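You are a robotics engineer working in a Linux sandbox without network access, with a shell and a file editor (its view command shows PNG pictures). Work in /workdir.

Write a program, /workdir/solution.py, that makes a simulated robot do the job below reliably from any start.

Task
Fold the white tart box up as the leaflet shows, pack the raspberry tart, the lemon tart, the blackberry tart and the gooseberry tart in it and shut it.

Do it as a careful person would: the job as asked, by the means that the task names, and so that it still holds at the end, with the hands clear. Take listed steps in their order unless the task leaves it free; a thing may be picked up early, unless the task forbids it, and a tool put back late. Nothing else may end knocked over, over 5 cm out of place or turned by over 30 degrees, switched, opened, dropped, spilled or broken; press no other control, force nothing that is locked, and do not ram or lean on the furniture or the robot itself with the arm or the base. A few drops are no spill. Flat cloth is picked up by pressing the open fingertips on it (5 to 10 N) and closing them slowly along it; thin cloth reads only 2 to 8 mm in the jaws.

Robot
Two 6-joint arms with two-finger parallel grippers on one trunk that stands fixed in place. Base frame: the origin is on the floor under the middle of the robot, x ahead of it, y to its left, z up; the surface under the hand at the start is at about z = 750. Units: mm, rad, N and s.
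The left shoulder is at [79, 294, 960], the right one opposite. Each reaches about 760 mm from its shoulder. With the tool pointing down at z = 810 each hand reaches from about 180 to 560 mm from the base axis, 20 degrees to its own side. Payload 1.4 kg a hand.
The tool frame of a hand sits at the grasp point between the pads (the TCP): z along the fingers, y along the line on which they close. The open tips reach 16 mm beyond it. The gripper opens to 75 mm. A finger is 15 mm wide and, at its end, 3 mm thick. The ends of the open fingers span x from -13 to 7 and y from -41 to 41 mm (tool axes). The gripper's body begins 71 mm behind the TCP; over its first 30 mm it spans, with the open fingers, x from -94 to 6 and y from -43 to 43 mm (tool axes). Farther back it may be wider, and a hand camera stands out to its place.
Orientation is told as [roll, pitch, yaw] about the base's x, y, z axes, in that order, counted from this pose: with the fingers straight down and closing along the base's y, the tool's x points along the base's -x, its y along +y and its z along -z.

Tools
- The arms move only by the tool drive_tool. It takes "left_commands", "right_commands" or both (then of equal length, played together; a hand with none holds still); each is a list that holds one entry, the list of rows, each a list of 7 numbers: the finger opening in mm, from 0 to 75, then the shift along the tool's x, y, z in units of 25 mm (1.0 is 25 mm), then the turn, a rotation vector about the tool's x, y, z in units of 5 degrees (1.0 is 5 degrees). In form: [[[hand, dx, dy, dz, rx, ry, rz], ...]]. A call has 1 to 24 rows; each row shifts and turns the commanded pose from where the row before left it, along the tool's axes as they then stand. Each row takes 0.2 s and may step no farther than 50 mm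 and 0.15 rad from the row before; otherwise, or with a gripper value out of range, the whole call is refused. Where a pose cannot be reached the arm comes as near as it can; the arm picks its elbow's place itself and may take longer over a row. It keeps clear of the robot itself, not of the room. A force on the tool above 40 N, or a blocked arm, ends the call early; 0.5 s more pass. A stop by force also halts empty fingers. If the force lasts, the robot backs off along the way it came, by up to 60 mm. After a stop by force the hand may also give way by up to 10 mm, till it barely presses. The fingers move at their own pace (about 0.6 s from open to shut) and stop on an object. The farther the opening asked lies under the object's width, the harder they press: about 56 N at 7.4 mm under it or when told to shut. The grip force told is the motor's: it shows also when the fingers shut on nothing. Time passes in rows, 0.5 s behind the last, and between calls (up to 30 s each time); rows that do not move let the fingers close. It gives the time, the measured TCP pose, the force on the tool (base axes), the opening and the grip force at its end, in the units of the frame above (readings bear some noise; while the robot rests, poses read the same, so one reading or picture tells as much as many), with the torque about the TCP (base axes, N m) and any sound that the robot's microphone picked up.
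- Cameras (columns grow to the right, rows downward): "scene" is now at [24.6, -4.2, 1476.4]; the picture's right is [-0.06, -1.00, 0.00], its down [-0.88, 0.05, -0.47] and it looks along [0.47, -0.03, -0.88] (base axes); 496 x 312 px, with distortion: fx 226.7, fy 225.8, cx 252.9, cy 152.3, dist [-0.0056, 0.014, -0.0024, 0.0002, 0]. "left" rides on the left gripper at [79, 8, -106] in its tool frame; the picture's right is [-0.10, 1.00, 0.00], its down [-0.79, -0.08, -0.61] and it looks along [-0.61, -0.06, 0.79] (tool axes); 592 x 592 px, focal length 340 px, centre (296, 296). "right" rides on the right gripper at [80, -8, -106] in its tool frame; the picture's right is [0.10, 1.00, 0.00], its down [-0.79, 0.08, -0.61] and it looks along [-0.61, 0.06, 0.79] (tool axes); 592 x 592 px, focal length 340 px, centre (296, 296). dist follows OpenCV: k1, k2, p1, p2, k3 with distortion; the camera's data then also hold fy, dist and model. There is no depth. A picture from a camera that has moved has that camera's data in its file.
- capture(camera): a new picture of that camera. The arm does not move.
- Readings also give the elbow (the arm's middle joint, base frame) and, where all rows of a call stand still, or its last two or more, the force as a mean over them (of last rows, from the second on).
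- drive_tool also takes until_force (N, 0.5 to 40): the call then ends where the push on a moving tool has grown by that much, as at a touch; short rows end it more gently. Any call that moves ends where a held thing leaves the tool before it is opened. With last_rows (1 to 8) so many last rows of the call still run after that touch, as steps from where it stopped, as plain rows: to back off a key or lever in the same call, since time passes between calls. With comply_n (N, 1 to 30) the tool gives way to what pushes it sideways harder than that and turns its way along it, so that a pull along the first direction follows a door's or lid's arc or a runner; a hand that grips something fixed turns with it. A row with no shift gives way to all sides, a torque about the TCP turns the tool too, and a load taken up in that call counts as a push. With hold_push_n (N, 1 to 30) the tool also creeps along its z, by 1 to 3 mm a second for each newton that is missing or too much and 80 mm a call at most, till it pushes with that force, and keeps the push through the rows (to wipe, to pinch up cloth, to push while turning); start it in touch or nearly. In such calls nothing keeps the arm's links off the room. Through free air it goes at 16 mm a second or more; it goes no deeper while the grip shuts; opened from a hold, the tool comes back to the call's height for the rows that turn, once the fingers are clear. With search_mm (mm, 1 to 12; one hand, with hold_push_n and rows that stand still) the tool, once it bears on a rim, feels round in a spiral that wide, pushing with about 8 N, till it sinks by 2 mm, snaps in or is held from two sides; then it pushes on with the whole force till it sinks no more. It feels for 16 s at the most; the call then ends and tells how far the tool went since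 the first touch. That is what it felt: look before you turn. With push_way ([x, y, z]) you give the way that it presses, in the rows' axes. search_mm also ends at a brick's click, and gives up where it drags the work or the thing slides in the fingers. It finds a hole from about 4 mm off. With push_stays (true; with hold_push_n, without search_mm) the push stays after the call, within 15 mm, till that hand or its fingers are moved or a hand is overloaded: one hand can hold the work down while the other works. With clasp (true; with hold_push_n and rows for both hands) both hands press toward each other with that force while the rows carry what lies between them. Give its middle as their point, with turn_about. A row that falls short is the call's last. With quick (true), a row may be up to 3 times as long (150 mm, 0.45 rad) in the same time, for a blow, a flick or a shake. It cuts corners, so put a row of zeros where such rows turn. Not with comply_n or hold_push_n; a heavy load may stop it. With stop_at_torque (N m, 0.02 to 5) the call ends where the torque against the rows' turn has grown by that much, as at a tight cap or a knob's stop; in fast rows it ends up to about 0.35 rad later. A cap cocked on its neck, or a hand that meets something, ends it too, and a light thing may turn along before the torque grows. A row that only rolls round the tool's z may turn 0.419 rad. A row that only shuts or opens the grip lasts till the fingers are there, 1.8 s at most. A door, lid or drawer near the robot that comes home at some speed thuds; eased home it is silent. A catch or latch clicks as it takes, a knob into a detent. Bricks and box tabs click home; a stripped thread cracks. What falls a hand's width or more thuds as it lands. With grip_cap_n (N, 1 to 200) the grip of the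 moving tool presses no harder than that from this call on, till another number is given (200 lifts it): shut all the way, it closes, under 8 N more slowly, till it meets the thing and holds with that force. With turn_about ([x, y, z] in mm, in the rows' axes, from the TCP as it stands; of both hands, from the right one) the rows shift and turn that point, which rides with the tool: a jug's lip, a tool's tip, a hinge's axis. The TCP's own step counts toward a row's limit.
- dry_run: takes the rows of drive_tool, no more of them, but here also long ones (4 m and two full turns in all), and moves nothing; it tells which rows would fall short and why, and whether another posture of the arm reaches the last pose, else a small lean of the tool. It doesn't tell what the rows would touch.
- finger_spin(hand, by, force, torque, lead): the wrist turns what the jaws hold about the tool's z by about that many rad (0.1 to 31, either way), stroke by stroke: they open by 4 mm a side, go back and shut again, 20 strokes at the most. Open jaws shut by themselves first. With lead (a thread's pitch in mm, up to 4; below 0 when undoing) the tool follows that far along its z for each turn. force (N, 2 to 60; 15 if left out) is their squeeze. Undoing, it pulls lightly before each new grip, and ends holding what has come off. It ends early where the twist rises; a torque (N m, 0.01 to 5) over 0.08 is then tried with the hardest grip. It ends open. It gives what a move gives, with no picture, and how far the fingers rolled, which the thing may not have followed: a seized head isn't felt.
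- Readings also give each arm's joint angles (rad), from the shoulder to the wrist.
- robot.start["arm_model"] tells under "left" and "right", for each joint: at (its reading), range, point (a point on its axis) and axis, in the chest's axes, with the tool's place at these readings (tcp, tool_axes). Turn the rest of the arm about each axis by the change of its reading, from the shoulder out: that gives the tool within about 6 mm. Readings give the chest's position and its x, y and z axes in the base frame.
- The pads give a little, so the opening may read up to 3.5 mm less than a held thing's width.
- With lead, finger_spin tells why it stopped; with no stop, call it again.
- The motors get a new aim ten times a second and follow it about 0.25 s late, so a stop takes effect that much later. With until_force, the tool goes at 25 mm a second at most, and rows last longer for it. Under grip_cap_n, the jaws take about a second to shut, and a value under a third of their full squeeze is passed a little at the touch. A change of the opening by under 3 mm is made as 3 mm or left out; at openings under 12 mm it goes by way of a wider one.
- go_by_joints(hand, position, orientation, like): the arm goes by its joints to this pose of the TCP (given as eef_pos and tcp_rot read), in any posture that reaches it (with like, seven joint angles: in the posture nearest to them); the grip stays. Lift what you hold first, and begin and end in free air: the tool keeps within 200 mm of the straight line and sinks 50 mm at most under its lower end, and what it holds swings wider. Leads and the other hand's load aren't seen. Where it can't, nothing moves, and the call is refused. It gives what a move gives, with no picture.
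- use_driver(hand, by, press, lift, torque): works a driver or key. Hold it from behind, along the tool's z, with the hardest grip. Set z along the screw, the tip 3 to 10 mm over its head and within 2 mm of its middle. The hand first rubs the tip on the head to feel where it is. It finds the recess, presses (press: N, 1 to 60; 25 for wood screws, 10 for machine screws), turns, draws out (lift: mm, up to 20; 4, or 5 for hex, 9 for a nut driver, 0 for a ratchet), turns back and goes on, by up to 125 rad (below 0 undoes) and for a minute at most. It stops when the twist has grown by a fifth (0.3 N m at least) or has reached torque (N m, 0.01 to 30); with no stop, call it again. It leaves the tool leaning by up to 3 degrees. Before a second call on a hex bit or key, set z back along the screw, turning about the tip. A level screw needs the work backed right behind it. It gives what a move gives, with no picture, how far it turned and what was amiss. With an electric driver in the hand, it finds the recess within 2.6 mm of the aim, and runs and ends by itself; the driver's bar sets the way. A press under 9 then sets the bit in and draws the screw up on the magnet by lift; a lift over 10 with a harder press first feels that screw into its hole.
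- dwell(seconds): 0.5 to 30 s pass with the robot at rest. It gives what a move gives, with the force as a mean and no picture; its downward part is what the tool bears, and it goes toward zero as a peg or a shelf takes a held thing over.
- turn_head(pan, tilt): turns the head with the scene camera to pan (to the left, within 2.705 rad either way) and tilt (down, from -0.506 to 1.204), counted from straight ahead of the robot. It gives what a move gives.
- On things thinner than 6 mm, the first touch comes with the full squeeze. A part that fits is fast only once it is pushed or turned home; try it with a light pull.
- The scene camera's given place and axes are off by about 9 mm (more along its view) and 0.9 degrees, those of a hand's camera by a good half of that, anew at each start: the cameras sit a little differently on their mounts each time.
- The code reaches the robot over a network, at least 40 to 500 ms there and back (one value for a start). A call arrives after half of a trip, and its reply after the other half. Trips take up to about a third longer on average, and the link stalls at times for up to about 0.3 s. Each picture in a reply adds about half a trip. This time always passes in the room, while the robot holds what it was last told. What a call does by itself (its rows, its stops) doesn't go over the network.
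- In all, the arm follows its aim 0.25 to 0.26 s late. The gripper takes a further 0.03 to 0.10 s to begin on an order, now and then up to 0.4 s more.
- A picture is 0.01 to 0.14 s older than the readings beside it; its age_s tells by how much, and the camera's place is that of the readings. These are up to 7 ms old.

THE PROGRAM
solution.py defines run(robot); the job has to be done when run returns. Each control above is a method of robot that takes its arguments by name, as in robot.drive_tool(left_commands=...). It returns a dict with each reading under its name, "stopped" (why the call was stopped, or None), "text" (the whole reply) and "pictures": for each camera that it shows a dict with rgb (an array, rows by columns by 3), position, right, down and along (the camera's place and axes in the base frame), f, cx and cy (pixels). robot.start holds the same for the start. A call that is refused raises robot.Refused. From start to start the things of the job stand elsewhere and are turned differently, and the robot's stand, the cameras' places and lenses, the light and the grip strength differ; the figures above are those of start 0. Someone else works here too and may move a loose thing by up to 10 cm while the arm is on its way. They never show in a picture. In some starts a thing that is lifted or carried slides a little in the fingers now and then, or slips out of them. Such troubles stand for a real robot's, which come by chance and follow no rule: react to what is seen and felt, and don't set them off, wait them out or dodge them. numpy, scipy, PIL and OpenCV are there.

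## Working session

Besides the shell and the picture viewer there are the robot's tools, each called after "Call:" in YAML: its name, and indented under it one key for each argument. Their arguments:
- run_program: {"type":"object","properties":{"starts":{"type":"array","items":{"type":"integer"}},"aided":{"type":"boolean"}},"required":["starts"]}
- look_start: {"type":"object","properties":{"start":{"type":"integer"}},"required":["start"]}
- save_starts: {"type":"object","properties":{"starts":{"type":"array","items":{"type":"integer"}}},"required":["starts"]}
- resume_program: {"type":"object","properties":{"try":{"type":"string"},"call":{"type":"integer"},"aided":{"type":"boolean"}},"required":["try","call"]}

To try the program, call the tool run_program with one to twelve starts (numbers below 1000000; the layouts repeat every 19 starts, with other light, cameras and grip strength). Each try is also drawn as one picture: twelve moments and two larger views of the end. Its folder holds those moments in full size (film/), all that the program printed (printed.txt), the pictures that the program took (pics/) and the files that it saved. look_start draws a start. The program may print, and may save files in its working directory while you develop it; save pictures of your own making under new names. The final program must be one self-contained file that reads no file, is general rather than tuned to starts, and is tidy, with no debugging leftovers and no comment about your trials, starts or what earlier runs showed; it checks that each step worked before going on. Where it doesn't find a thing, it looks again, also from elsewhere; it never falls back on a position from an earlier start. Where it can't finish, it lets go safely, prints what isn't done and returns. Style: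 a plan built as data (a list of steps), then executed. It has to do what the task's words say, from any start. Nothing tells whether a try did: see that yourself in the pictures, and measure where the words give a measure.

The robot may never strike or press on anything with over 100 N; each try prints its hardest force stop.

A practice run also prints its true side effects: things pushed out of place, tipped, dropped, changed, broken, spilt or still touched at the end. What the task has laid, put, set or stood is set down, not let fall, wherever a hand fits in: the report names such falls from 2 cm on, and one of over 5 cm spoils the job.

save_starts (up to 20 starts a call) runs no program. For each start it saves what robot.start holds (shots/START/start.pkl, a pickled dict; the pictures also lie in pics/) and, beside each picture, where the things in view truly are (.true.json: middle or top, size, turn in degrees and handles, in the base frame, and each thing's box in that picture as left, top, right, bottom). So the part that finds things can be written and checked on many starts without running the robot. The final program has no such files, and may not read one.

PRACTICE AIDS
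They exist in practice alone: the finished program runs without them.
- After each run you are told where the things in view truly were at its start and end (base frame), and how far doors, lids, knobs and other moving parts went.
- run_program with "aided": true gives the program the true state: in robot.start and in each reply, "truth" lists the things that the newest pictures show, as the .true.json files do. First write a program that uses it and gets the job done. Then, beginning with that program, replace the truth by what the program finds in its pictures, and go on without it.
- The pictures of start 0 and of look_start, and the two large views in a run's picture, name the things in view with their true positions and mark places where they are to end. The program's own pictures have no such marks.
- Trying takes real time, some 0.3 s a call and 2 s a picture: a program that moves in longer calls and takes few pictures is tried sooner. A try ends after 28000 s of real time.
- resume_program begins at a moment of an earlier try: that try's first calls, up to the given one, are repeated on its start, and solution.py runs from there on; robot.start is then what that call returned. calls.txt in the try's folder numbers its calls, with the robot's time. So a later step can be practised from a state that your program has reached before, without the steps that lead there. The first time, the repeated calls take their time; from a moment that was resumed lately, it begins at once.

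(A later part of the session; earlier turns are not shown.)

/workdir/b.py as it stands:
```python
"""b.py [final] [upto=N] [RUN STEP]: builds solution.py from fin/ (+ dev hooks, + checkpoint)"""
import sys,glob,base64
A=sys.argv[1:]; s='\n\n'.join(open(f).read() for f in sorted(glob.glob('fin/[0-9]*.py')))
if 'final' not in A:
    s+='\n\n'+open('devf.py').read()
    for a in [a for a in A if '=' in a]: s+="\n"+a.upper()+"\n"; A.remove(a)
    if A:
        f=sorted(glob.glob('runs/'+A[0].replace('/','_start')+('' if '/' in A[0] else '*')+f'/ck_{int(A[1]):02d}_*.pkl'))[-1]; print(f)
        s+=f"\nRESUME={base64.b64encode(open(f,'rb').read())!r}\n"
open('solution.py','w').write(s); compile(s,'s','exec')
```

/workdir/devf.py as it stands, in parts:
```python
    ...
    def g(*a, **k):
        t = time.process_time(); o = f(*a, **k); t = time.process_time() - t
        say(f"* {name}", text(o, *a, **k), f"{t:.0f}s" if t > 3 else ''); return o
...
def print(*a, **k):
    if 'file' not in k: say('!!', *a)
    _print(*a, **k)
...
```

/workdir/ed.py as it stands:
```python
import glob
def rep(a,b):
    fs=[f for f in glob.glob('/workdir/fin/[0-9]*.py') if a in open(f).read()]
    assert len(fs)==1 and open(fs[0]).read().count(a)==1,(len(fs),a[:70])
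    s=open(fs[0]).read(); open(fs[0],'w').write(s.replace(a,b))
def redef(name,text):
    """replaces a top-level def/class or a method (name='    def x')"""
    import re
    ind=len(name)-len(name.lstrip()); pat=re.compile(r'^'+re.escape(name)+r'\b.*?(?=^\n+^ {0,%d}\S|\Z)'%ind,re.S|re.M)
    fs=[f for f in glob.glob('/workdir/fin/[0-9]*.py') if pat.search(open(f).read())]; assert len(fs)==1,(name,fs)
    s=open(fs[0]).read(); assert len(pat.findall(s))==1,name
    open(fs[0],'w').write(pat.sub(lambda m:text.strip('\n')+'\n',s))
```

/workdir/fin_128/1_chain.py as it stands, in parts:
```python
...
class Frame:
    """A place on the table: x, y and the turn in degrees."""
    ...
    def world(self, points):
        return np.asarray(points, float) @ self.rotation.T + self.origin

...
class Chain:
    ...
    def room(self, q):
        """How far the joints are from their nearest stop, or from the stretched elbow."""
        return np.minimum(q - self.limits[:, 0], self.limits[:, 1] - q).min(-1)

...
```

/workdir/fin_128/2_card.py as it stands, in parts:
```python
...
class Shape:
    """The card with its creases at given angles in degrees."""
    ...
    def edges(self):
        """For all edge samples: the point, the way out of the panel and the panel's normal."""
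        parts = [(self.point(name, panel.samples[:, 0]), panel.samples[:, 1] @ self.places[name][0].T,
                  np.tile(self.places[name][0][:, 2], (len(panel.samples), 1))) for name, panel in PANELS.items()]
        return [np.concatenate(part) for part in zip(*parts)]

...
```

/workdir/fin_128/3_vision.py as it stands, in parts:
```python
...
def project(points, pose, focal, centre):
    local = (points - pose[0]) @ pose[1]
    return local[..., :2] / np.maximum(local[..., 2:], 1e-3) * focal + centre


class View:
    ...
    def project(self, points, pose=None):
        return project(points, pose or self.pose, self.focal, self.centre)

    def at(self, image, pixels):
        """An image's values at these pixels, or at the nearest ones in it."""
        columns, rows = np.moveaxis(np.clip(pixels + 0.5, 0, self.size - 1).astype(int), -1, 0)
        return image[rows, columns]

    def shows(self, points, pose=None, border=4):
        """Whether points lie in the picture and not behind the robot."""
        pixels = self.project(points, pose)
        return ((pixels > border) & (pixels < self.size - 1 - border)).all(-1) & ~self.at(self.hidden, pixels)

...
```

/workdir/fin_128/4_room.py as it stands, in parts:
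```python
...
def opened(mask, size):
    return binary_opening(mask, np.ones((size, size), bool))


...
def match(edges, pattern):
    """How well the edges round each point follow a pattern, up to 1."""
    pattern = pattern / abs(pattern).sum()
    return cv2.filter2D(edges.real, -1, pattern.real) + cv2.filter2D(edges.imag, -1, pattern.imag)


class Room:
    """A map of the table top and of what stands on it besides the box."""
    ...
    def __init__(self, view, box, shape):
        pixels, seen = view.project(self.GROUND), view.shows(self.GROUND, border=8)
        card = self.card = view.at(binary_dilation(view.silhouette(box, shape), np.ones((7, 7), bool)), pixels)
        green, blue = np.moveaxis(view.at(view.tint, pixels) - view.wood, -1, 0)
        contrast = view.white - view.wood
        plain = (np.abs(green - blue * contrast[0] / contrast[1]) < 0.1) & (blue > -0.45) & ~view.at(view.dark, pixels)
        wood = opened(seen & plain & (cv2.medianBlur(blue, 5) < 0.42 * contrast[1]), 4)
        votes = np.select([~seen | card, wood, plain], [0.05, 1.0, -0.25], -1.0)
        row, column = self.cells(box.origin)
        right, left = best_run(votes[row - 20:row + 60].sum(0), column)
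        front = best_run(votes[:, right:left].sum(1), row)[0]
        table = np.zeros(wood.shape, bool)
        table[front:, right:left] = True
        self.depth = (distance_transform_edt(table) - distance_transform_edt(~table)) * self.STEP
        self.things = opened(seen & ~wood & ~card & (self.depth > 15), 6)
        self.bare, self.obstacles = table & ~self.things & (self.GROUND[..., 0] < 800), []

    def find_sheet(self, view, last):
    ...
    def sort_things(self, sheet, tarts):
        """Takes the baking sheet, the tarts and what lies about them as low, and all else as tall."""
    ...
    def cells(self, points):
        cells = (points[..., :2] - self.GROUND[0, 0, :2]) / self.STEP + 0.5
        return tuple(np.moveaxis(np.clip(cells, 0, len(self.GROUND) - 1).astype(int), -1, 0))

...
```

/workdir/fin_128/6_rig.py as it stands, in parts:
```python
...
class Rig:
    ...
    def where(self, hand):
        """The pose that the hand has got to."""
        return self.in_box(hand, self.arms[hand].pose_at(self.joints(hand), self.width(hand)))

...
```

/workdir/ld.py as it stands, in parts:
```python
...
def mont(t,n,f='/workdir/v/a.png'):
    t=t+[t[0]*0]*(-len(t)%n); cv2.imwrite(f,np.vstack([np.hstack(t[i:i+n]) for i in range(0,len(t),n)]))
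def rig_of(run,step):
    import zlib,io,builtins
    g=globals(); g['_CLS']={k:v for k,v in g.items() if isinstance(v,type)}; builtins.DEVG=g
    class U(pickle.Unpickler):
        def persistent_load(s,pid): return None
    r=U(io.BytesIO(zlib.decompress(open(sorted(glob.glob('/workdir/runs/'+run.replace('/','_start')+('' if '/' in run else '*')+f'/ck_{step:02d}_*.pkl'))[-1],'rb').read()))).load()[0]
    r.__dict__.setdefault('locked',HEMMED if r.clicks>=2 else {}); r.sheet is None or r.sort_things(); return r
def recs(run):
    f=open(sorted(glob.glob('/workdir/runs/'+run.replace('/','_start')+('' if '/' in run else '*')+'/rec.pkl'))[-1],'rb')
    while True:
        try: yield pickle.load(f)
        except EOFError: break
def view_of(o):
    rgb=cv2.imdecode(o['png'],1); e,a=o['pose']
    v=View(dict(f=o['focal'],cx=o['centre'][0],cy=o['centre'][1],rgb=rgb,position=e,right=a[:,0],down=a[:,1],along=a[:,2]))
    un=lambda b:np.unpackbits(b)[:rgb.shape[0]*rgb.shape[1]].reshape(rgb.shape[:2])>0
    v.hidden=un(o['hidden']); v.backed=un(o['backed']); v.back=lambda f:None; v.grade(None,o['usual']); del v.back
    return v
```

View /workdir/v/a.png

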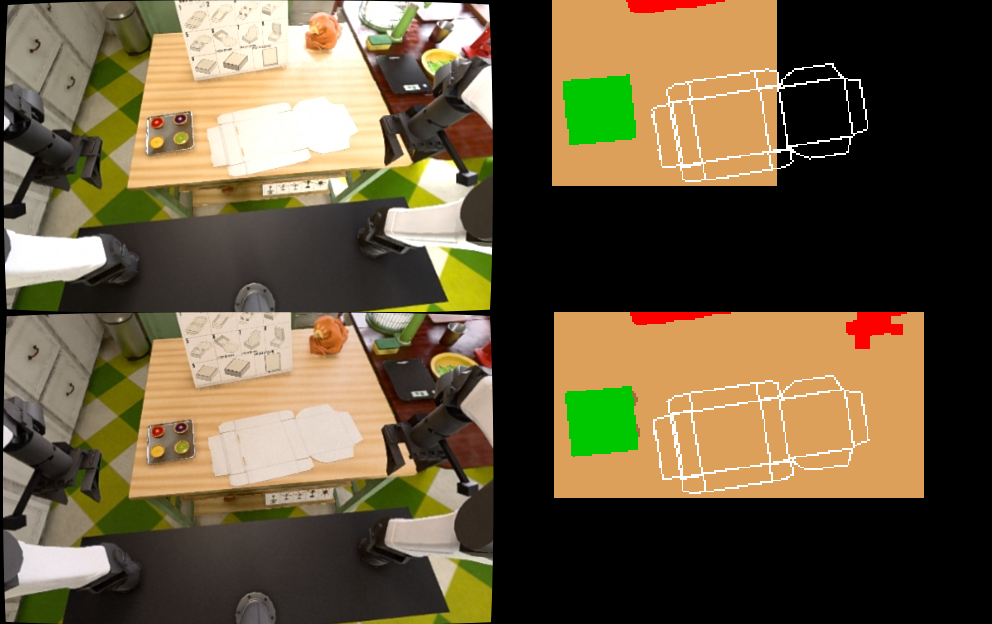

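```bash
cd /workdir && sed -n 1,110p fin/3_vision.py
```

```text
# ---------------------------------------------------------------- seeing


def project(points, pose, focal, centre):
    local = (points - pose[0]) @ pose[1]
    return local[..., :2] / np.maximum(local[..., 2:], 1e-3) * focal + centre


class View:
    """A picture without distortion, its camera's pose and how unsure that is (rad, mm)."""

    def __init__(self, picture):
        self.focal = float(picture["f"])
        self.centre = np.array([picture["cx"], picture["cy"]], float)
        self.rgb = np.ascontiguousarray(picture["rgb"])
        if "dist" in picture:
            lens = np.array([[self.focal, 0, self.centre[0]], [0, picture["fy"], self.centre[1]], [0, 0, 1]])
            plain = np.array([[self.focal, 0, self.centre[0]], [0, self.focal, self.centre[1]], [0, 0, 1]])
            self.rgb = cv2.undistort(self.rgb, lens, np.array(picture["dist"], float), None, plain)
        axes = np.array([picture["right"], picture["down"], picture["along"]]).T
        self.pose, self.spread = (np.array(picture["position"], float), orthonormal(axes)), np.repeat([0.02, 5.0], 3)
        self.size = np.array(self.rgb.shape[1::-1])
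        light = np.log(cv2.GaussianBlur(self.rgb.astype(np.float32), (0, 0), 0.7) + 10)
        # Green and blue against red: these tell the card from the wood also in shadows.
        self.tint = light[..., 1:] - light[..., :1]
        bright = light.max(2)
        self.dark = cv2.dilate((bright < np.percentile(bright, 75) - 1.0).astype(np.uint8), np.ones((3, 3), np.uint8)) > 0
        self.hidden, self.backed = np.zeros(self.rgb.shape[:2], bool), np.ones(self.rgb.shape[:2], bool)
        self.tone, self.wood, self.white = None, np.array([-0.22, -0.6]), np.array([-0.08, -0.2])

    def project(self, points, pose=None):
        return project(points, pose or self.pose, self.focal, self.centre)

    def at(self, image, pixels):
        """An image's values at these pixels, or at the nearest ones in it."""
        columns, rows = np.moveaxis(np.clip(pixels + 0.5, 0, self.size - 1).astype(int), -1, 0)
        return image[rows, columns]

    def shows(self, points, pose=None, border=4):
        """Whether points lie in the picture and not behind the robot."""
        pixels = self.project(points, pose)
        return ((pixels > border) & (pixels < self.size - 1 - border)).all(-1) & ~self.at(self.hidden, pixels)

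    def hide(self, balls):
        """Marks what these balls cover."""
        mask, depths = self.hidden.astype(np.uint8), (balls[:, :3] - self.pose[0]) @ self.pose[1][:, 2]
        for pixel, depth, radius in zip(self.project(balls[:, :3]), depths, balls[:, 3]):
            if depth > radius + 5:
                stretch = np.hypot(1, np.linalg.norm(pixel - self.centre) / self.focal)
                if stretch < 3:
                    size = int(self.focal * radius * stretch / np.sqrt(depth ** 2 - radius ** 2)) + 1
                    cv2.circle(mask, (int(pixel[0]), int(pixel[1])), size, 1, -1)
        self.hidden = mask > 0

    def back(self, is_wood):
        """Finds the pixels with bare table behind them."""
        pixels = np.stack(np.meshgrid(*(np.arange(3.5, count, 8) for count in self.size)), -1)
        rays = np.dstack([(pixels - self.centre) / self.focal, np.ones(pixels.shape[:2])]) @ self.pose[1].T
        wood = is_wood(self.pose[0] + rays * (TABLE - self.pose[0][2]) / np.minimum(rays[..., 2:], -1e-3))
        self.backed = cv2.resize(wood.astype(np.uint8), tuple(self.size), interpolation=cv2.INTER_NEAREST) > 0

    def grade(self, is_wood, usual=None):
        """Sets the tone: 0 for wood, 1 for card. Where one of them hardly shows, the camera's usual tints serve."""
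        self.back(is_wood)
        tints = self.tint[self.backed & ~self.hidden & ~self.dark & (self.tint[..., 1] > -1.1)]
        if len(tints) > 500:
            level = np.percentile(tints[:, 1], [8, 97]).mean()
            self.wood, self.white = (np.median(tints[side * (tints[:, 1] - level) >= 0], 0) for side in (-1, 1))
        if usual is not None and (len(tints) <= 500 or np.abs([self.wood, self.white] - usual).max() > 0.12):
            self.wood, self.white = usual
        self.tone = (self.tint[..., 1] - self.wood[1]) / max(self.white[1] - self.wood[1], 0.15)

    @cached_property
    def votes(self):
        """For each pixel, from -1 to 1, how much it speaks for card standing before the table."""
        votes = np.clip((self.tone - 0.45) * 5, -1, 1) * ~(self.hidden | self.dark)
        return np.where(self.backed, votes, np.minimum(votes, 0))

    def bright_part(self, box, shape, pose=None):
        """The pixels that are sure to look like card."""
        shaded = shape.shaded(box.local((pose or self.pose)[0]))
        return self.silhouette(box, shape, pose) & ~self.silhouette(box, shape, pose, shaded)

    def silhouette(self, box, shape, pose=None, names=PANELS):
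        """The pixels that the card covers."""
        position, rotation = pose or self.pose
        mask = np.zeros(self.hidden.shape, np.uint8)
        for faces in shape.solids(names):
            corners = [corner for face in faces for corner in in_front(box.world(face), position, rotation[:, 2])]
            if len(corners) > 2:
                pixels = np.round(self.project(np.array(corners), pose) * 4).astype(np.int32)
                cv2.fillConvexPoly(mask, cv2.convexHull(pixels), 1, shift=2)
        return mask > 0


def in_front(polygon, position, along):
    """The part of a polygon that lies before a camera."""
    depth = (polygon - position) @ along - 15
    kept = []
    for i in range(len(polygon)):
        if depth[i - 1] * depth[i] < 0:
            kept.append(polygon[i] + (polygon[i - 1] - polygon[i]) * depth[i] / (depth[i] - depth[i - 1]))
        if depth[i] >= 0:
            kept.append(polygon[i])
    return kept


class Outline:
    """Those edge samples of the card that a camera sees against the background or against a shaded face."""
```

```bash
cd /workdir && ls shots | wc -l; ls shots | tr '\n' ' '; ls t_*.py; python3 - <<'E'
from ld import *
run='128/74'; rig=rig_of(run,2)
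r=[r for r in recs(run) if r.get('camera')=='scene' and r['step']<2][-1]
view=view_of(r); print(view.wood*100,view.white*100, len([r for r in recs(run) if r.get('camera')=='scene' and r['step']<2]))
for x in (330,400,500,600,680):
    pts=np.array([[x,y,750] for y in range(400,-700,-70)],float)
    px=view.project(pts)
    print(x,' '.join(f"{int(100*(t[1]-view.wood[1])/(view.white-view.wood)[1]):4d}" for t in view.at(view.tint,px)))
    print('   ',' '.join(f"{t.max():4d}" for t in view.at(view.rgb,px)))
E
```

```text
19
0 1 10 11 12 13 14 15 16 17 18 2 3 4 5 6 7 8 9 t_a.py
t_blue.py
t_body.py
t_body2.py
t_body3.py
t_cal.py
t_cal2.py
t_cal3.py
t_gap.py
t_h.py
t_lid.py
t_map.py
t_pin.py
t_reg.py
t_room.py
t_see.py
t_sheet.py
t_tint.py
t_tint2.py
t_tint3.py
t_tr.py
t_w.py
t_w2.py
t_why.py
t_wl.py
[-21.7 -59.9] [-0.2 -5.4] 4
330  -81   -9    4    9   22   92  103  100   32   22   30   21   25  -16   35  -14
     157  238  250  253  255  255  255  255  251  255  255  255  253   51  247   74
400   20  -10  -16  -16   52   96  102  106  106   87  110  109   54   66   13   79
     216  206  220  238  251  255  253  255  255  249  253  255  254  251  142   50
500   -1   63   44   28   86   94   99  107  106  109  109  110   66   65   59   65
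     215  158  131  221  255  255  255  255  255  255  255  254  255  255   49   31
600    4    3   11   -5   -2  -12    2   59  102   94  110   70   67   67  -44 -186
     220  242  237  245  249  251  254  246  255  255  255  254  255  255   92   69
680    2   -4   -4    1    5    9   10   19   39   44   55   67   62   59  -97   90
     233  246  247  253  255  254  255  255  254  254  253  254  253  252   57   54
```

```bash
cd /workdir && python3 - <<'E'
from ed import *
rep("""        wood = opened(seen & plain & (cv2.medianBlur(blue, 5) < 0.42 * contrast[1]), 4)
""","""        glaring = view.at(view.rgb[..., 0], pixels) > 248
        pale = cv2.medianBlur(blue, 5) / max(contrast[1], 0.15)
        wood = opened(seen & (plain & (pale < 0.42) | glaring & (pale > 0) & (pale < 0.8)), 4)
""")
E
cat > t_tab.py <<'E'
from ld import *
import re
src=open('fin_128/4_room.py').read(); g=dict(globals()); exec(src,g); Old=g['Room']
def ext(room):
    t=room.depth>0; r=np.where(t.any(1))[0]; c=np.where(t.any(0))[0]
    return (int(room.GROUND[r[0],0,0]),int(room.GROUND[0,c[0],1]),int(room.GROUND[0,c[-1],1]),int(room.things.sum()))
out=[]
for d in sorted(glob.glob('runs/*_start*')):
    m=re.match(r'runs/(\d+)_start(\d+)',d)
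    if not m or int(m[1]) not in (106,107,110,111,113,114,115,116,118,128): continue
    run=f'{m[1]}/{m[2]}'
    try: V=[r for r in recs(run) if r.get('camera')=='scene' and r.get('B')]
    except Exception as e: continue
    if len(V)<5 or V[0]['step']>0: continue
    s=''
    for r in [v for v in V if v['step']==1][-1:]+[v for v in V if v['step']>=14][:1]:
        v=view_of(r); box=Frame(*r['box']); sh=Shape(r['angles'])
        a,b=ext(Old(v,box,sh)),ext(Room(v,box,sh)); s+=f' {a}'+('' if a[:3]==b[:3] and abs(a[3]-b[3])<50 else f'->{b}')
    out.append((int(m[2])%19,run,s.replace(', ',',')))
for o in sorted(out): print(*o)
E
python3 t_tab.py
```

```text
0 111/0  (180,-645,325,15217)->(180,-645,325,13699) (190,-445,325,12795)->(190,-535,325,13695)
0 128/57  (180,-645,325,14991)->(180,-650,325,11654) (185,-375,325,12746)->(185,-650,325,15428)
1 111/1  (195,-850,250,18706)
1 116/20  (185,-850,245,16112)->(185,-850,245,12408) (190,-510,245,12623)->(190,-850,245,16482)
1 128/58  (190,-850,255,16094) (195,-850,255,16560)
2 111/2  (210,-640,335,16512)->(210,-640,335,14483)
2 116/21  (215,-640,330,14494)->(215,-640,330,14259) (215,-640,330,14689)->(215,-640,330,14526)
2 118/40  (195,-650,340,16540)
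3 115/3  (250,-600,370,12876)->(250,-600,370,12508) (250,-355,375,11913)
3 128/60  (245,-605,370,13202)->(245,-605,370,8799)
4 114/4  (185,-575,390,17234) (185,-575,390,17833)
4 128/61  (190,-585,380,13801)->(190,-585,380,12199) (180,-585,380,14048)->(180,-585,380,13583)
5 111/5  (215,-850,275,17645)->(215,-850,275,17584) (220,-485,275,10932)
5 128/62  (225,-850,265,16490) (225,-850,270,17314)
6 114/6  (245,-850,185,12398) (250,-850,185,13092)
6 118/44  (235,-850,185,9299)->(235,-850,185,8101) (245,-850,185,12137)->(245,-850,185,9285)
6 128/63  (245,-850,180,11761)->(245,-850,180,10995) (240,-850,180,11892)->(240,-850,180,11762)
7 115/7  (190,-850,285,19830)
7 118/45  (-15,-850,285,16569)->(-15,-850,285,14258) (185,-485,285,14238)->(185,-690,285,16514)
8 114/8  (110,-590,380,13516)->(110,-590,380,9050) (175,-590,380,14918)->(175,-590,380,13946)
8 118/46  (175,-590,380,14103)->(175,-590,380,13837) (175,-590,380,15671)->(175,-590,380,15555)
9 128/66  (250,-665,305,10529)->(250,-665,305,8369) (250,-665,305,14545)->(250,-665,305,11861)
10 115/10  (250,-580,395,13666) (245,-580,395,15145)
10 118/48  (250,-580,395,10001)->(250,-580,395,8505) (255,-580,395,11198)->(255,-580,395,9514)
11 116/30  (180,-850,185,18888)->(180,-850,185,16158) (180,-415,185,9919)->(180,-850,185,17046)
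11 128/68  (195,-850,185,15237) (180,-850,185,16489)
12 116/31  (195,-625,340,13065) (195,-625,340,13301)->(195,-625,340,13168)
12 118/50  (195,-625,345,13057)->(195,-625,345,11860) (195,-625,345,13594)->(195,-625,345,13099)
13 116/32  (185,-585,385,10553)->(185,-585,385,10478) (185,-585,385,10868)
13 128/70  (185,-585,385,18191) (185,-175,385,10547)
14 118/52  (190,-850,230,17029) (190,-850,230,17467)
14 128/71  (205,-850,225,16248) (205,-850,225,16935)
15 115/15  (-350,-850,175,13651)->(-350,-850,175,12223)
15 116/15  (-350,-850,170,11395)->(-350,-850,170,10351) (165,-850,175,12175)->(165,-850,175,10394)
15 118/53  (180,-850,185,17048)->(180,-850,185,15472)
16 115/16  (180,-850,235,17111)->(180,-850,235,14443) (180,-850,235,18893)->(180,-850,235,16524)
16 128/73  (175,-850,235,11563) (180,-730,235,11045)
17 115/17  (305,-575,395,12388)->(305,-575,395,12152) (295,-245,395,7500)
17 118/55  (295,-570,395,11629) (295,-575,395,12917)
17 128/74  (295,-185,400,7231)->(295,-570,400,10573)
18 113/18 
18 114/18  (185,-850,235,19909) (190,-500,230,13189)
18 118/56  (135,-850,235,18626)->(135,-850,235,16262) (180,-850,235,20021)->(180,-850,235,19134)
```

```bash
cd /workdir && python3 - <<'E'
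from ld import *
T=[]
for run in ('128/70','115/17'):
    r=[r for r in recs(run) if r.get('camera')=='scene' and r['step']>=14][0]
    v=view_of(r); box=Frame(*r['box']); sh=Shape(r['angles']); room=Room(v,box,sh)
    px=v.project(room.GROUND); green, blue = np.moveaxis(v.at(v.tint, px) - v.wood, -1, 0); c=v.white-v.wood; print(v.wood*100,v.white*100)
    m=np.dstack([np.clip(blue/c[1],0,1)*255, np.clip(np.abs(green-blue*c[0]/c[1])/0.1,0,1)*255, v.at(v.dark,px)*255]).astype(np.uint8); m[~v.shows(room.GROUND)]=40
    T+=[v.rgb[...,::-1],cv2.resize(m[60:230,20:280][::-1,::-1],(496,312),interpolation=cv2.INTER_NEAREST)]
mont(T,2); print('ok')
E
```

```text
[-27.6 -62.7] [-13.9 -26.5]
[-20.5 -53.5] [ -7.3 -23.6]
ok
```

View /workdir/v/a.png

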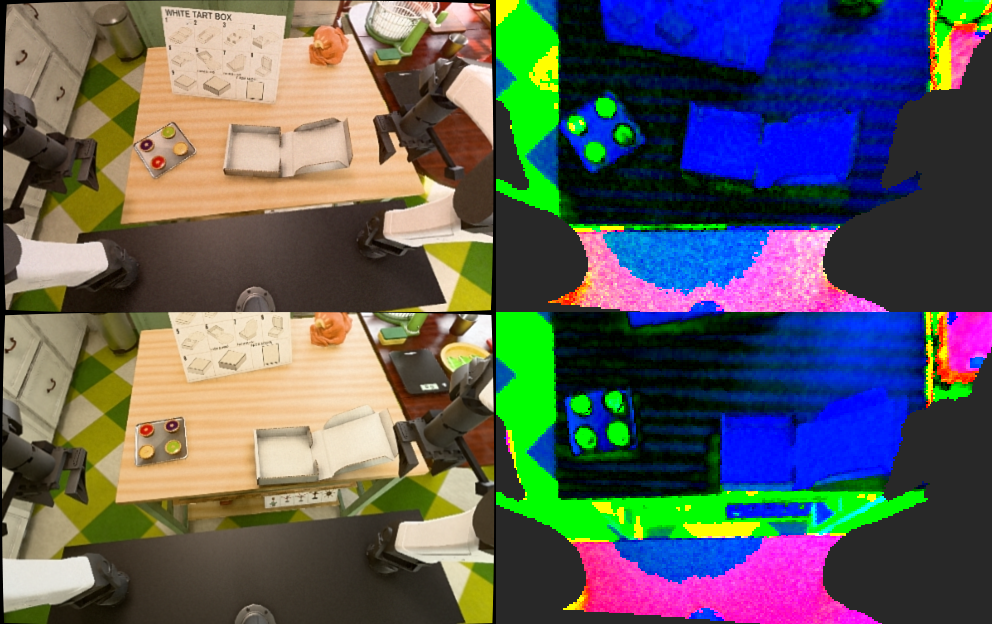

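```bash
cd /workdir && python3 - <<'E'
from ed import *
rep("""        wood = opened(seen & (plain & (pale < 0.42) | glaring & (pale > 0) & (pale < 0.8)), 4)
        votes = np.select([~seen | card, wood, plain], [0.05, 1.0, -0.25], -1.0)
""","""        wood = opened(seen & plain & (pale < 0.42), 4)
        sheen = opened(seen & (plain & (pale < 0.68) | glaring & (pale > 0) & (pale < 0.8)), 4)
        votes = np.select([~seen | card, wood, sheen, plain], [0.05, 1.0, 0.3, -0.25], -1.0)
""")
rep("""        self.things = opened(seen & ~wood & ~card & (self.depth > 15), 6)
        self.bare, self.obstacles = table & ~self.things & (self.GROUND[..., 0] < 800), []
""","""        self.things, pallid = (opened(seen & ~part & ~card & (self.depth > 15), 6) for part in (sheen, wood))
        self.bare, self.obstacles = table & ~pallid & (self.GROUND[..., 0] < 800), []
""")
E
cat > t_tab2.py <<'E'
from ld import *
T=[]
for run in sys.argv[1:]:
    run,step=run.split(':'); step=int(step)
    r=[r for r in recs(run) if r.get('camera')=='scene' and r['step']>=step][0]
    rig=rig_of(run,max(step,2)); v=view_of(r); box=Frame(*r['box']); sh=Shape(r['angles']); room=rig.room=Room(v,box,sh); rig.sort_things()
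    m=np.zeros(room.bare.shape+(3,),np.uint8); m[room.depth>0]=(60,110,160); m[room.bare]=(90,160,220)
    for chart,top in room.obstacles: m[chart==0]=(0,0,255) if top>800 else (0,200,0)
    m[room.cells(box.world(sh.edges()[0]))]=255
    T+=[cv2.resize(v.rgb[...,::-1],(248,156),interpolation=cv2.INTER_AREA),cv2.resize(m[60:260,0:300][::-1,::-1],(248,156),interpolation=cv2.INTER_NEAREST)]
mont(T,6); print('ok')
E
python3 t_tab2.py 128/57:14 128/58:14 118/40:1 128/60:1 128/61:14 128/62:14 128/63:14 118/45:14 118/46:14 128/66:14 118/48:14 128/68:14 118/50:14 128/70:14 128/71:14 118/53:1 128/73:14 128/74:1 115/17:14 118/56:14 118/45:1
```

```text
Traceback (most recent call last):
  File "/workdir/t_tab2.py", line 6, in <module>
    rig=rig_of(run,max(step,2)); v=view_of(r); box=Frame(*r['box']); sh=Shape(r['angles']); room=rig.room=Room(v,box,sh); rig.sort_things()
  File "/workdir/ld.py", line 13, in rig_of
    r=U(io.BytesIO(zlib.decompress(open(sorted(glob.glob('/workdir/runs/'+run.replace('/','_start')+('' if '/' in run else '*')+f'/ck_{step:02d}_*.pkl'))[-1],'rb').read()))).load()[0]
                                        ~~~~~~~~~~~~~~~~~~~~~~~~~~~~~~~~~~~~~~~~~~~~~~~~~~~~~~~~~~~~~~~~~~~~~~~~~~~~~~~~~~~~~~~~~~~~~~~~~~~~~~~~~~~~~~~~~^^^^
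IndexError: list index out of range
```

View /workdir/v/a.png

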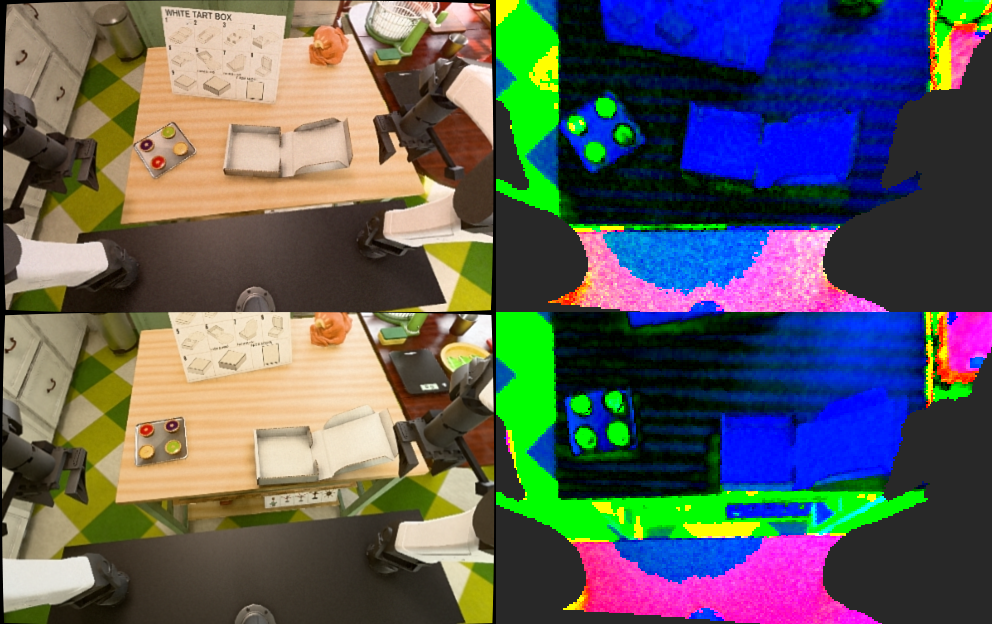

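```bash
cd /workdir; cat t_tab.py; cat t_tab2.py; ls runs/128_start74 runs/128_start60 | head -80
```

```text
from ld import *
import re
src=open('fin_128/4_room.py').read(); g=dict(globals()); exec(src,g); Old=g['Room']
def ext(room):
    t=room.depth>0; r=np.where(t.any(1))[0]; c=np.where(t.any(0))[0]
    return (int(room.GROUND[r[0],0,0]),int(room.GROUND[0,c[0],1]),int(room.GROUND[0,c[-1],1]),int(room.things.sum()))
out=[]
for d in sorted(glob.glob('runs/*_start*')):
    m=re.match(r'runs/(\d+)_start(\d+)',d)
    if not m or int(m[1]) not in (106,107,110,111,113,114,115,116,118,128): continue
    run=f'{m[1]}/{m[2]}'
    try: V=[r for r in recs(run) if r.get('camera')=='scene' and r.get('B')]
    except Exception as e: continue
    if len(V)<5 or V[0]['step']>0: continue
    s=''
    for r in [v for v in V if v['step']==1][-1:]+[v for v in V if v['step']>=14][:1]:
        v=view_of(r); box=Frame(*r['box']); sh=Shape(r['angles'])
        a,b=ext(Old(v,box,sh)),ext(Room(v,box,sh)); s+=f' {a}'+('' if a[:3]==b[:3] and abs(a[3]-b[3])<50 else f'->{b}')
    out.append((int(m[2])%19,run,s.replace(', ',',')))
for o in sorted(out): print(*o)
from ld import *
T=[]
for run in sys.argv[1:]:
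    run,step=run.split(':'); step=int(step)
    r=[r for r in recs(run) if r.get('camera')=='scene' and r['step']>=step][0]
    rig=rig_of(run,max(step,2)); v=view_of(r); box=Frame(*r['box']); sh=Shape(r['angles']); room=rig.room=Room(v,box,sh); rig.sort_things()
    m=np.zeros(room.bare.shape+(3,),np.uint8); m[room.depth>0]=(60,110,160); m[room.bare]=(90,160,220)
    for chart,top in room.obstacles: m[chart==0]=(0,0,255) if top>800 else (0,200,0)
    m[room.cells(box.world(sh.edges()[0]))]=255
    T+=[cv2.resize(v.rgb[...,::-1],(248,156),interpolation=cv2.INTER_AREA),cv2.resize(m[60:260,0:300][::-1,::-1],(248,156),interpolation=cv2.INTER_NEAREST)]
mont(T,6); print('ok')
runs/128_start60:
calls.txt
ck_00_0.pkl
ck_01_4.pkl
ck_02_33.pkl
ck_03_83.pkl
ck_04_144.pkl
ck_05_206.pkl
ck_06_221.pkl
film
film.png
log.txt
pics
printed.txt
rec.pkl
solution.py

runs/128_start74:
calls.txt
ck_00_0.pkl
ck_01_4.pkl
ck_02_34.pkl
ck_03_117.pkl
ck_04_168.pkl
film
film.png
log.txt
pics
printed.txt
rec.pkl
solution.py
```

```bash
cd /workdir; cat fin/4_room.py
```

```text
TART_RADIUS, RIM, SHEET = 26.5, 21.5, 85.0  # A tart's radius and top, and half of the baking sheet's side.


def plan_grid(centre, reach, step, height):
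    """A square of level points; the first index goes along x."""
    span = spread_of(reach, step)
    x, y = np.meshgrid(centre[0] + span, centre[1] + span, indexing="ij")
    return np.dstack([x, y, np.full(x.shape, float(height))])


def opened(mask, size):
    return binary_opening(mask, np.ones((size, size), bool))


def large(mask, cells):
    """Those patches of a mask that have at least so many cells."""
    patches = label(mask)[0]
    return mask & (np.bincount(patches.ravel())[patches] >= cells)


def best_run(votes, inside):
    """The ends of that stretch round an index whose votes sum highest."""
    total = np.r_[0, np.cumsum(votes)]
    return total[:inside].argmin(), inside + total[inside:].argmax()


def peak(scores):
    return np.unravel_index(scores.argmax(), scores.shape)


def lay_out(view, points):
    """A picture's logarithm at level points, and its edges as complex numbers that turn twice as fast as they do."""
    columns, rows = np.moveaxis(view.project(points).astype(np.float32), -1, 0)
    image = cv2.GaussianBlur(np.log(cv2.remap(view.rgb, columns, rows, cv2.INTER_LINEAR) + np.float32(25)), (0, 0), 0.7)
    slopes = np.gradient(image, axis=0) + 1j * np.gradient(image, axis=1)
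    return image, (slopes ** 2).sum(2) / ((np.abs(slopes) ** 2).sum(2) + 0.004) * view.shows(points)


def match(edges, pattern):
    """How well the edges round each point follow a pattern, up to 1."""
    pattern = pattern / abs(pattern).sum()
    return cv2.filter2D(edges.real, -1, pattern.real) + cv2.filter2D(edges.imag, -1, pattern.imag)


class Room:
    """A map of the table top and of what stands on it besides the box."""

    STEP = 5.0
    GROUND = plan_grid((400, -100), 750, STEP, TABLE)

    def __init__(self, view, box, shape):
        pixels, seen = view.project(self.GROUND), view.shows(self.GROUND, border=8)
        card = self.card = view.at(binary_dilation(view.silhouette(box, shape), np.ones((7, 7), bool)), pixels)
        green, blue = np.moveaxis(view.at(view.tint, pixels) - view.wood, -1, 0)
        contrast = view.white - view.wood
        plain = (np.abs(green - blue * contrast[0] / contrast[1]) < 0.1) & (blue > -0.45) & ~view.at(view.dark, pixels)
        glaring = view.at(view.rgb[..., 0], pixels) > 248
        pale = cv2.medianBlur(blue, 5) / max(contrast[1], 0.15)
        wood = opened(seen & plain & (pale < 0.42), 4)
        sheen = opened(seen & (plain & (pale < 0.68) | glaring & (pale > 0) & (pale < 0.8)), 4)
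        votes = np.select([~seen | card, wood, sheen, plain], [0.05, 1.0, 0.3, -0.25], -1.0)
        row, column = self.cells(box.origin)
        right, left = best_run(votes[row - 20:row + 60].sum(0), column)
        front = best_run(votes[:, right:left].sum(1), row)[0]
        table = np.zeros(wood.shape, bool)
        table[front:, right:left] = True
        self.depth = (distance_transform_edt(table) - distance_transform_edt(~table)) * self.STEP
        self.things, pallid = (opened(seen & ~part & ~card & (self.depth > 15), 6) for part in (sheen, wood))
        self.bare, self.obstacles = table & ~pallid & (self.GROUND[..., 0] < 800), []

    def find_sheet(self, view, last):
        """The place of the square baking sheet near its last one, by the edges of its rim."""
        points, offsets = plan_grid(last.origin, 250, 2.0, TABLE + 8), plan_grid((0, 0), 124, 2.0, 0) @ [1, 1j, 0]
        edges, best, top = lay_out(view, points)[1] * (~self.card & (self.depth > 8))[self.cells(points)], last, 0.33
        for yaw in range(0, 90, 2):
            turned = offsets * np.exp(-1j * np.radians(yaw))
            x, y = abs(turned.real), abs(turned.imag)
            rim = np.clip(1 - abs(np.maximum(x, y) - SHEET + 2) / 4, 0, 1) * np.sign(x - y)
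            scores = match(edges, rim * np.exp(2j * np.radians(yaw))) * (np.linalg.norm(points - last.origin, axis=-1) < 130)
            if scores.max() > top:
                best, top = Frame(*points[peak(scores)][:2], yaw), scores.max()
        return best

    def sort_things(self, sheet, tarts):
        """Takes the baking sheet, the tarts and what lies about them as low, and all else as tall."""
        low = np.abs(sheet.local(self.GROUND)[..., :2]).max(-1) < SHEET + 3
        for tart in tarts:
            low |= np.linalg.norm(self.GROUND[..., :2] - tart[:2], axis=-1) < TART_RADIUS + 3
        low |= self.things & (distance_transform_edt(~low) * self.STEP < 60)
        self.bare &= ~low
        self.obstacles = [(distance_transform_edt(~part) * self.STEP, TABLE + height)
                          for part, height in ((low, 25), (large(self.things & ~low, 600), 280)) if part.any()]

    def cells(self, points):
        cells = (points[..., :2] - self.GROUND[0, 0, :2]) / self.STEP + 0.5
        return tuple(np.moveaxis(np.clip(cells, 0, len(self.GROUND) - 1).astype(int), -1, 0))

    def is_wood(self, points):
        return self.bare[self.cells(points)]

    def gap(self, balls):
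        """How far balls are from the things on the table."""
        gaps, cells = np.full(balls.shape[:-1], 200.0), self.cells(balls)
        for chart, top in self.obstacles:
            gaps = np.minimum(gaps, np.hypot(chart[cells], np.maximum(balls[..., 2] - top, 0)) - balls[..., 3])
        return gaps.min(-1)


# Each filling's green and blue against red, counted from the white card's, and its darkness; how far they may vary.
FILLINGS = {"raspberry": ((-0.9, -1.0, 0), (0.17, 0.15, 0.15)), "lemon": ((-0.16, -0.8, -0.05), (0.055, 0.3, 0.15)),
            "blackberry": ((-0.47, -0.28, 0.45), (0.14, 0.14, 0.2)), "gooseberry": ((0.06, -0.85, 0.05), (0.055, 0.25, 0.2))}
Disc = namedtuple("Disc", "roundness middle tint")


def find_discs(view, centre, reach, height, least):
    """Things of a tart's size at this height that are at least so round, by the edges of their filling and rim."""
    points, offsets = plan_grid(centre, reach + 40, 1.0, height), plan_grid((0, 0), 28, 1.0, 0) @ [1, 1j, 0]
    (image, edges), seen = lay_out(view, points), view.shows(points)
    rings = np.interp(abs(offsets), (18.5, 20.7, 22.5, 24, 26, 28), (0, 1, 0, 0, 0.7, 0))
    roundness = match(edges, rings * np.exp(2j * np.angle(offsets)))
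    roundness *= seen & (np.linalg.norm(points[..., :2] - centre[:2], axis=-1) < reach)
    light, discs = image.max(2), []
    while len(discs) < 20 and roundness.max() > least:
        middle = points[peak(roundness)]
        radius = np.linalg.norm(points - middle, axis=-1)
        filling, ground = seen & (radius < 16), (29 < radius) & (radius < 38)
        tint = np.maximum(view.at(view.tint, view.project(points[filling])) - view.white, -1.1).mean(0)
        darkness = np.clip(1.2 * (np.median(light[ground]) - light[filling].mean()), -0.1, 0.6)
        discs.append(Disc(roundness.max(), middle, np.r_[tint, darkness]))
        roundness[radius < 45] = 0
    return discs


def likeness(disc, name):
    """How much a spot looks like this tart, whose colour may be faded by glare; above zero it may be it."""
    tint, spread = np.array(FILLINGS[name])
    shares = np.linspace(0.3, 1, 8)
    misses = np.linalg.norm((disc.tint - tint * np.c_[shares, shares, np.sqrt(shares)]) / spread, axis=1) + 1.5 * (1 - shares)
    return min(disc.roundness, 0.42) - 0.1 - 0.06 * misses.min()


def name_tarts(discs, last):
    """Shares the tarts' names out among the spots by their colour and by where they were last; gives their middles."""
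    worths = np.zeros((len(FILLINGS), len(discs) + len(FILLINGS)))
    for (i, name), (k, disc) in product(enumerate(FILLINGS), enumerate(discs)):
        worths[i, k] = likeness(disc, name) - np.interp(np.linalg.norm((disc.middle - last[name])[:2]), (65, 130, 220), (0, 0.13, 0.35))
    return {name: discs[k].middle for name, k in zip(FILLINGS, linear_sum_assignment(-worths)[1]) if k < len(discs)}
```

```bash
cd /workdir; python3 b.py tries=99 >/dev/null; time python3 t_tab.py
```

```text
0 111/0  (180,-645,325,15217)->(100,-645,325,12487) (190,-445,325,12795)->(180,-645,325,14320)
0 128/57  (180,-645,325,14991)->(65,-650,325,10383) (185,-375,325,12746)->(185,-645,325,15091)
1 111/1  (195,-850,250,18706)->(195,-850,250,15988)
1 116/20  (185,-850,245,16112)->(-350,-850,245,12079) (190,-510,245,12623)->(190,-850,245,16270)
1 128/58  (190,-850,255,16094)->(180,-850,255,13392) (195,-850,255,16560)->(190,-850,255,15726)
2 111/2  (210,-640,335,16512)->(210,-640,335,13859)
2 116/21  (215,-640,330,14494)->(215,-640,330,12615) (215,-640,330,14689)->(215,-640,330,13977)
2 118/40  (195,-650,340,16540)->(115,-650,340,13642)
3 115/3  (250,-600,370,12876)->(250,-600,370,9720) (250,-355,375,11913)->(250,-600,375,12226)
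3 128/60  (245,-605,370,13202)->(40,-605,370,9255)
4 114/4  (185,-575,390,17234)->(185,-575,390,15517) (185,-575,390,17833)->(185,-580,390,15832)
4 128/61  (190,-585,380,13801)->(190,-585,380,10722) (180,-585,380,14048)->(180,-585,380,12959)
5 111/5  (215,-850,275,17645)->(215,-850,275,15550) (220,-485,275,10932)->(215,-850,275,17168)
5 128/62  (225,-850,265,16490)->(225,-850,265,15758) (225,-850,270,17314)->(225,-850,270,15695)
6 114/6  (245,-850,185,12398)->(245,-850,185,9379) (250,-850,185,13092)->(250,-850,185,11658)
6 118/44  (235,-850,185,9299)->(-350,-850,185,8934) (245,-850,185,12137)->(245,-850,185,8883)
6 128/63  (245,-850,180,11761)->(245,-850,180,10584) (240,-850,180,11892)->(240,-850,180,11602)
7 115/7  (190,-850,285,19830)->(185,-850,285,17909)
7 118/45  (-15,-850,285,16569)->(-25,-850,285,13462) (185,-485,285,14238)->(185,-525,285,13261)
8 114/8  (110,-590,380,13516)->(-35,-590,380,8132) (175,-590,380,14918)->(175,-590,380,12492)
8 118/46  (175,-590,380,14103)->(150,-590,380,11017) (175,-590,380,15671)->(175,-590,380,14058)
9 128/66  (250,-665,305,10529)->(250,-665,305,7093) (250,-665,305,14545)->(250,-665,305,11601)
10 115/10  (250,-580,395,13666)->(250,-580,395,10420) (245,-580,395,15145)->(245,-580,395,12371)
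10 118/48  (250,-580,395,10001)->(250,-580,395,7632) (255,-580,395,11198)->(255,-580,395,9212)
11 116/30  (180,-850,185,18888)->(175,-850,185,15672) (180,-415,185,9919)->(180,-850,185,16594)
11 128/68  (195,-850,185,15237)->(5,-850,185,14589) (180,-850,185,16489)->(180,-850,185,14946)
12 116/31  (195,-625,340,13065)->(195,-625,340,12291) (195,-625,340,13301)->(195,-625,340,12758)
12 118/50  (195,-625,345,13057)->(195,-625,345,10614) (195,-625,345,13594)->(195,-625,345,12695)
13 116/32  (185,-585,385,10553)->(185,-585,385,8157) (185,-585,385,10868)->(185,-585,385,9707)
13 128/70  (185,-585,385,18191)->(185,-585,385,13416) (185,-175,385,10547)->(185,-585,385,16506)
14 118/52  (190,-850,230,17029)->(190,-850,230,16140) (190,-850,230,17467)->(190,-850,230,16612)
14 128/71  (205,-850,225,16248)->(40,-850,225,15595) (205,-850,225,16935)->(205,-850,225,16115)
15 115/15  (-350,-850,175,13651)->(-350,-850,175,11455)
15 116/15  (-350,-850,170,11395)->(-350,-850,170,10103) (165,-850,175,12175)->(-350,-850,175,10433)
15 118/53  (180,-850,185,17048)->(170,-850,185,14765)
16 115/16  (180,-850,235,17111)->(90,-850,235,12760) (180,-850,235,18893)->(180,-850,235,15949)
16 128/73  (175,-850,235,11563)->(125,-850,235,10413) (180,-730,235,11045)->(180,-730,235,10363)
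17 115/17  (305,-575,395,12388)->(305,-575,395,7047) (295,-245,395,7500)->(300,-575,395,11081)
17 118/55  (295,-570,395,11629)->(295,-570,395,9052) (295,-575,395,12917)->(295,-575,395,10079)
17 128/74  (295,-185,400,7231)->(295,-570,400,9304)
18 113/18 
18 114/18  (185,-850,235,19909)->(185,-850,235,19174) (190,-500,230,13189)->(185,-850,230,19157)
18 118/56  (135,-850,235,18626)->(-75,-850,235,14559) (180,-850,235,20021)->(180,-850,235,18475)
real	0m9.338s
user	0m7.749s
sys	0m1.450s
```

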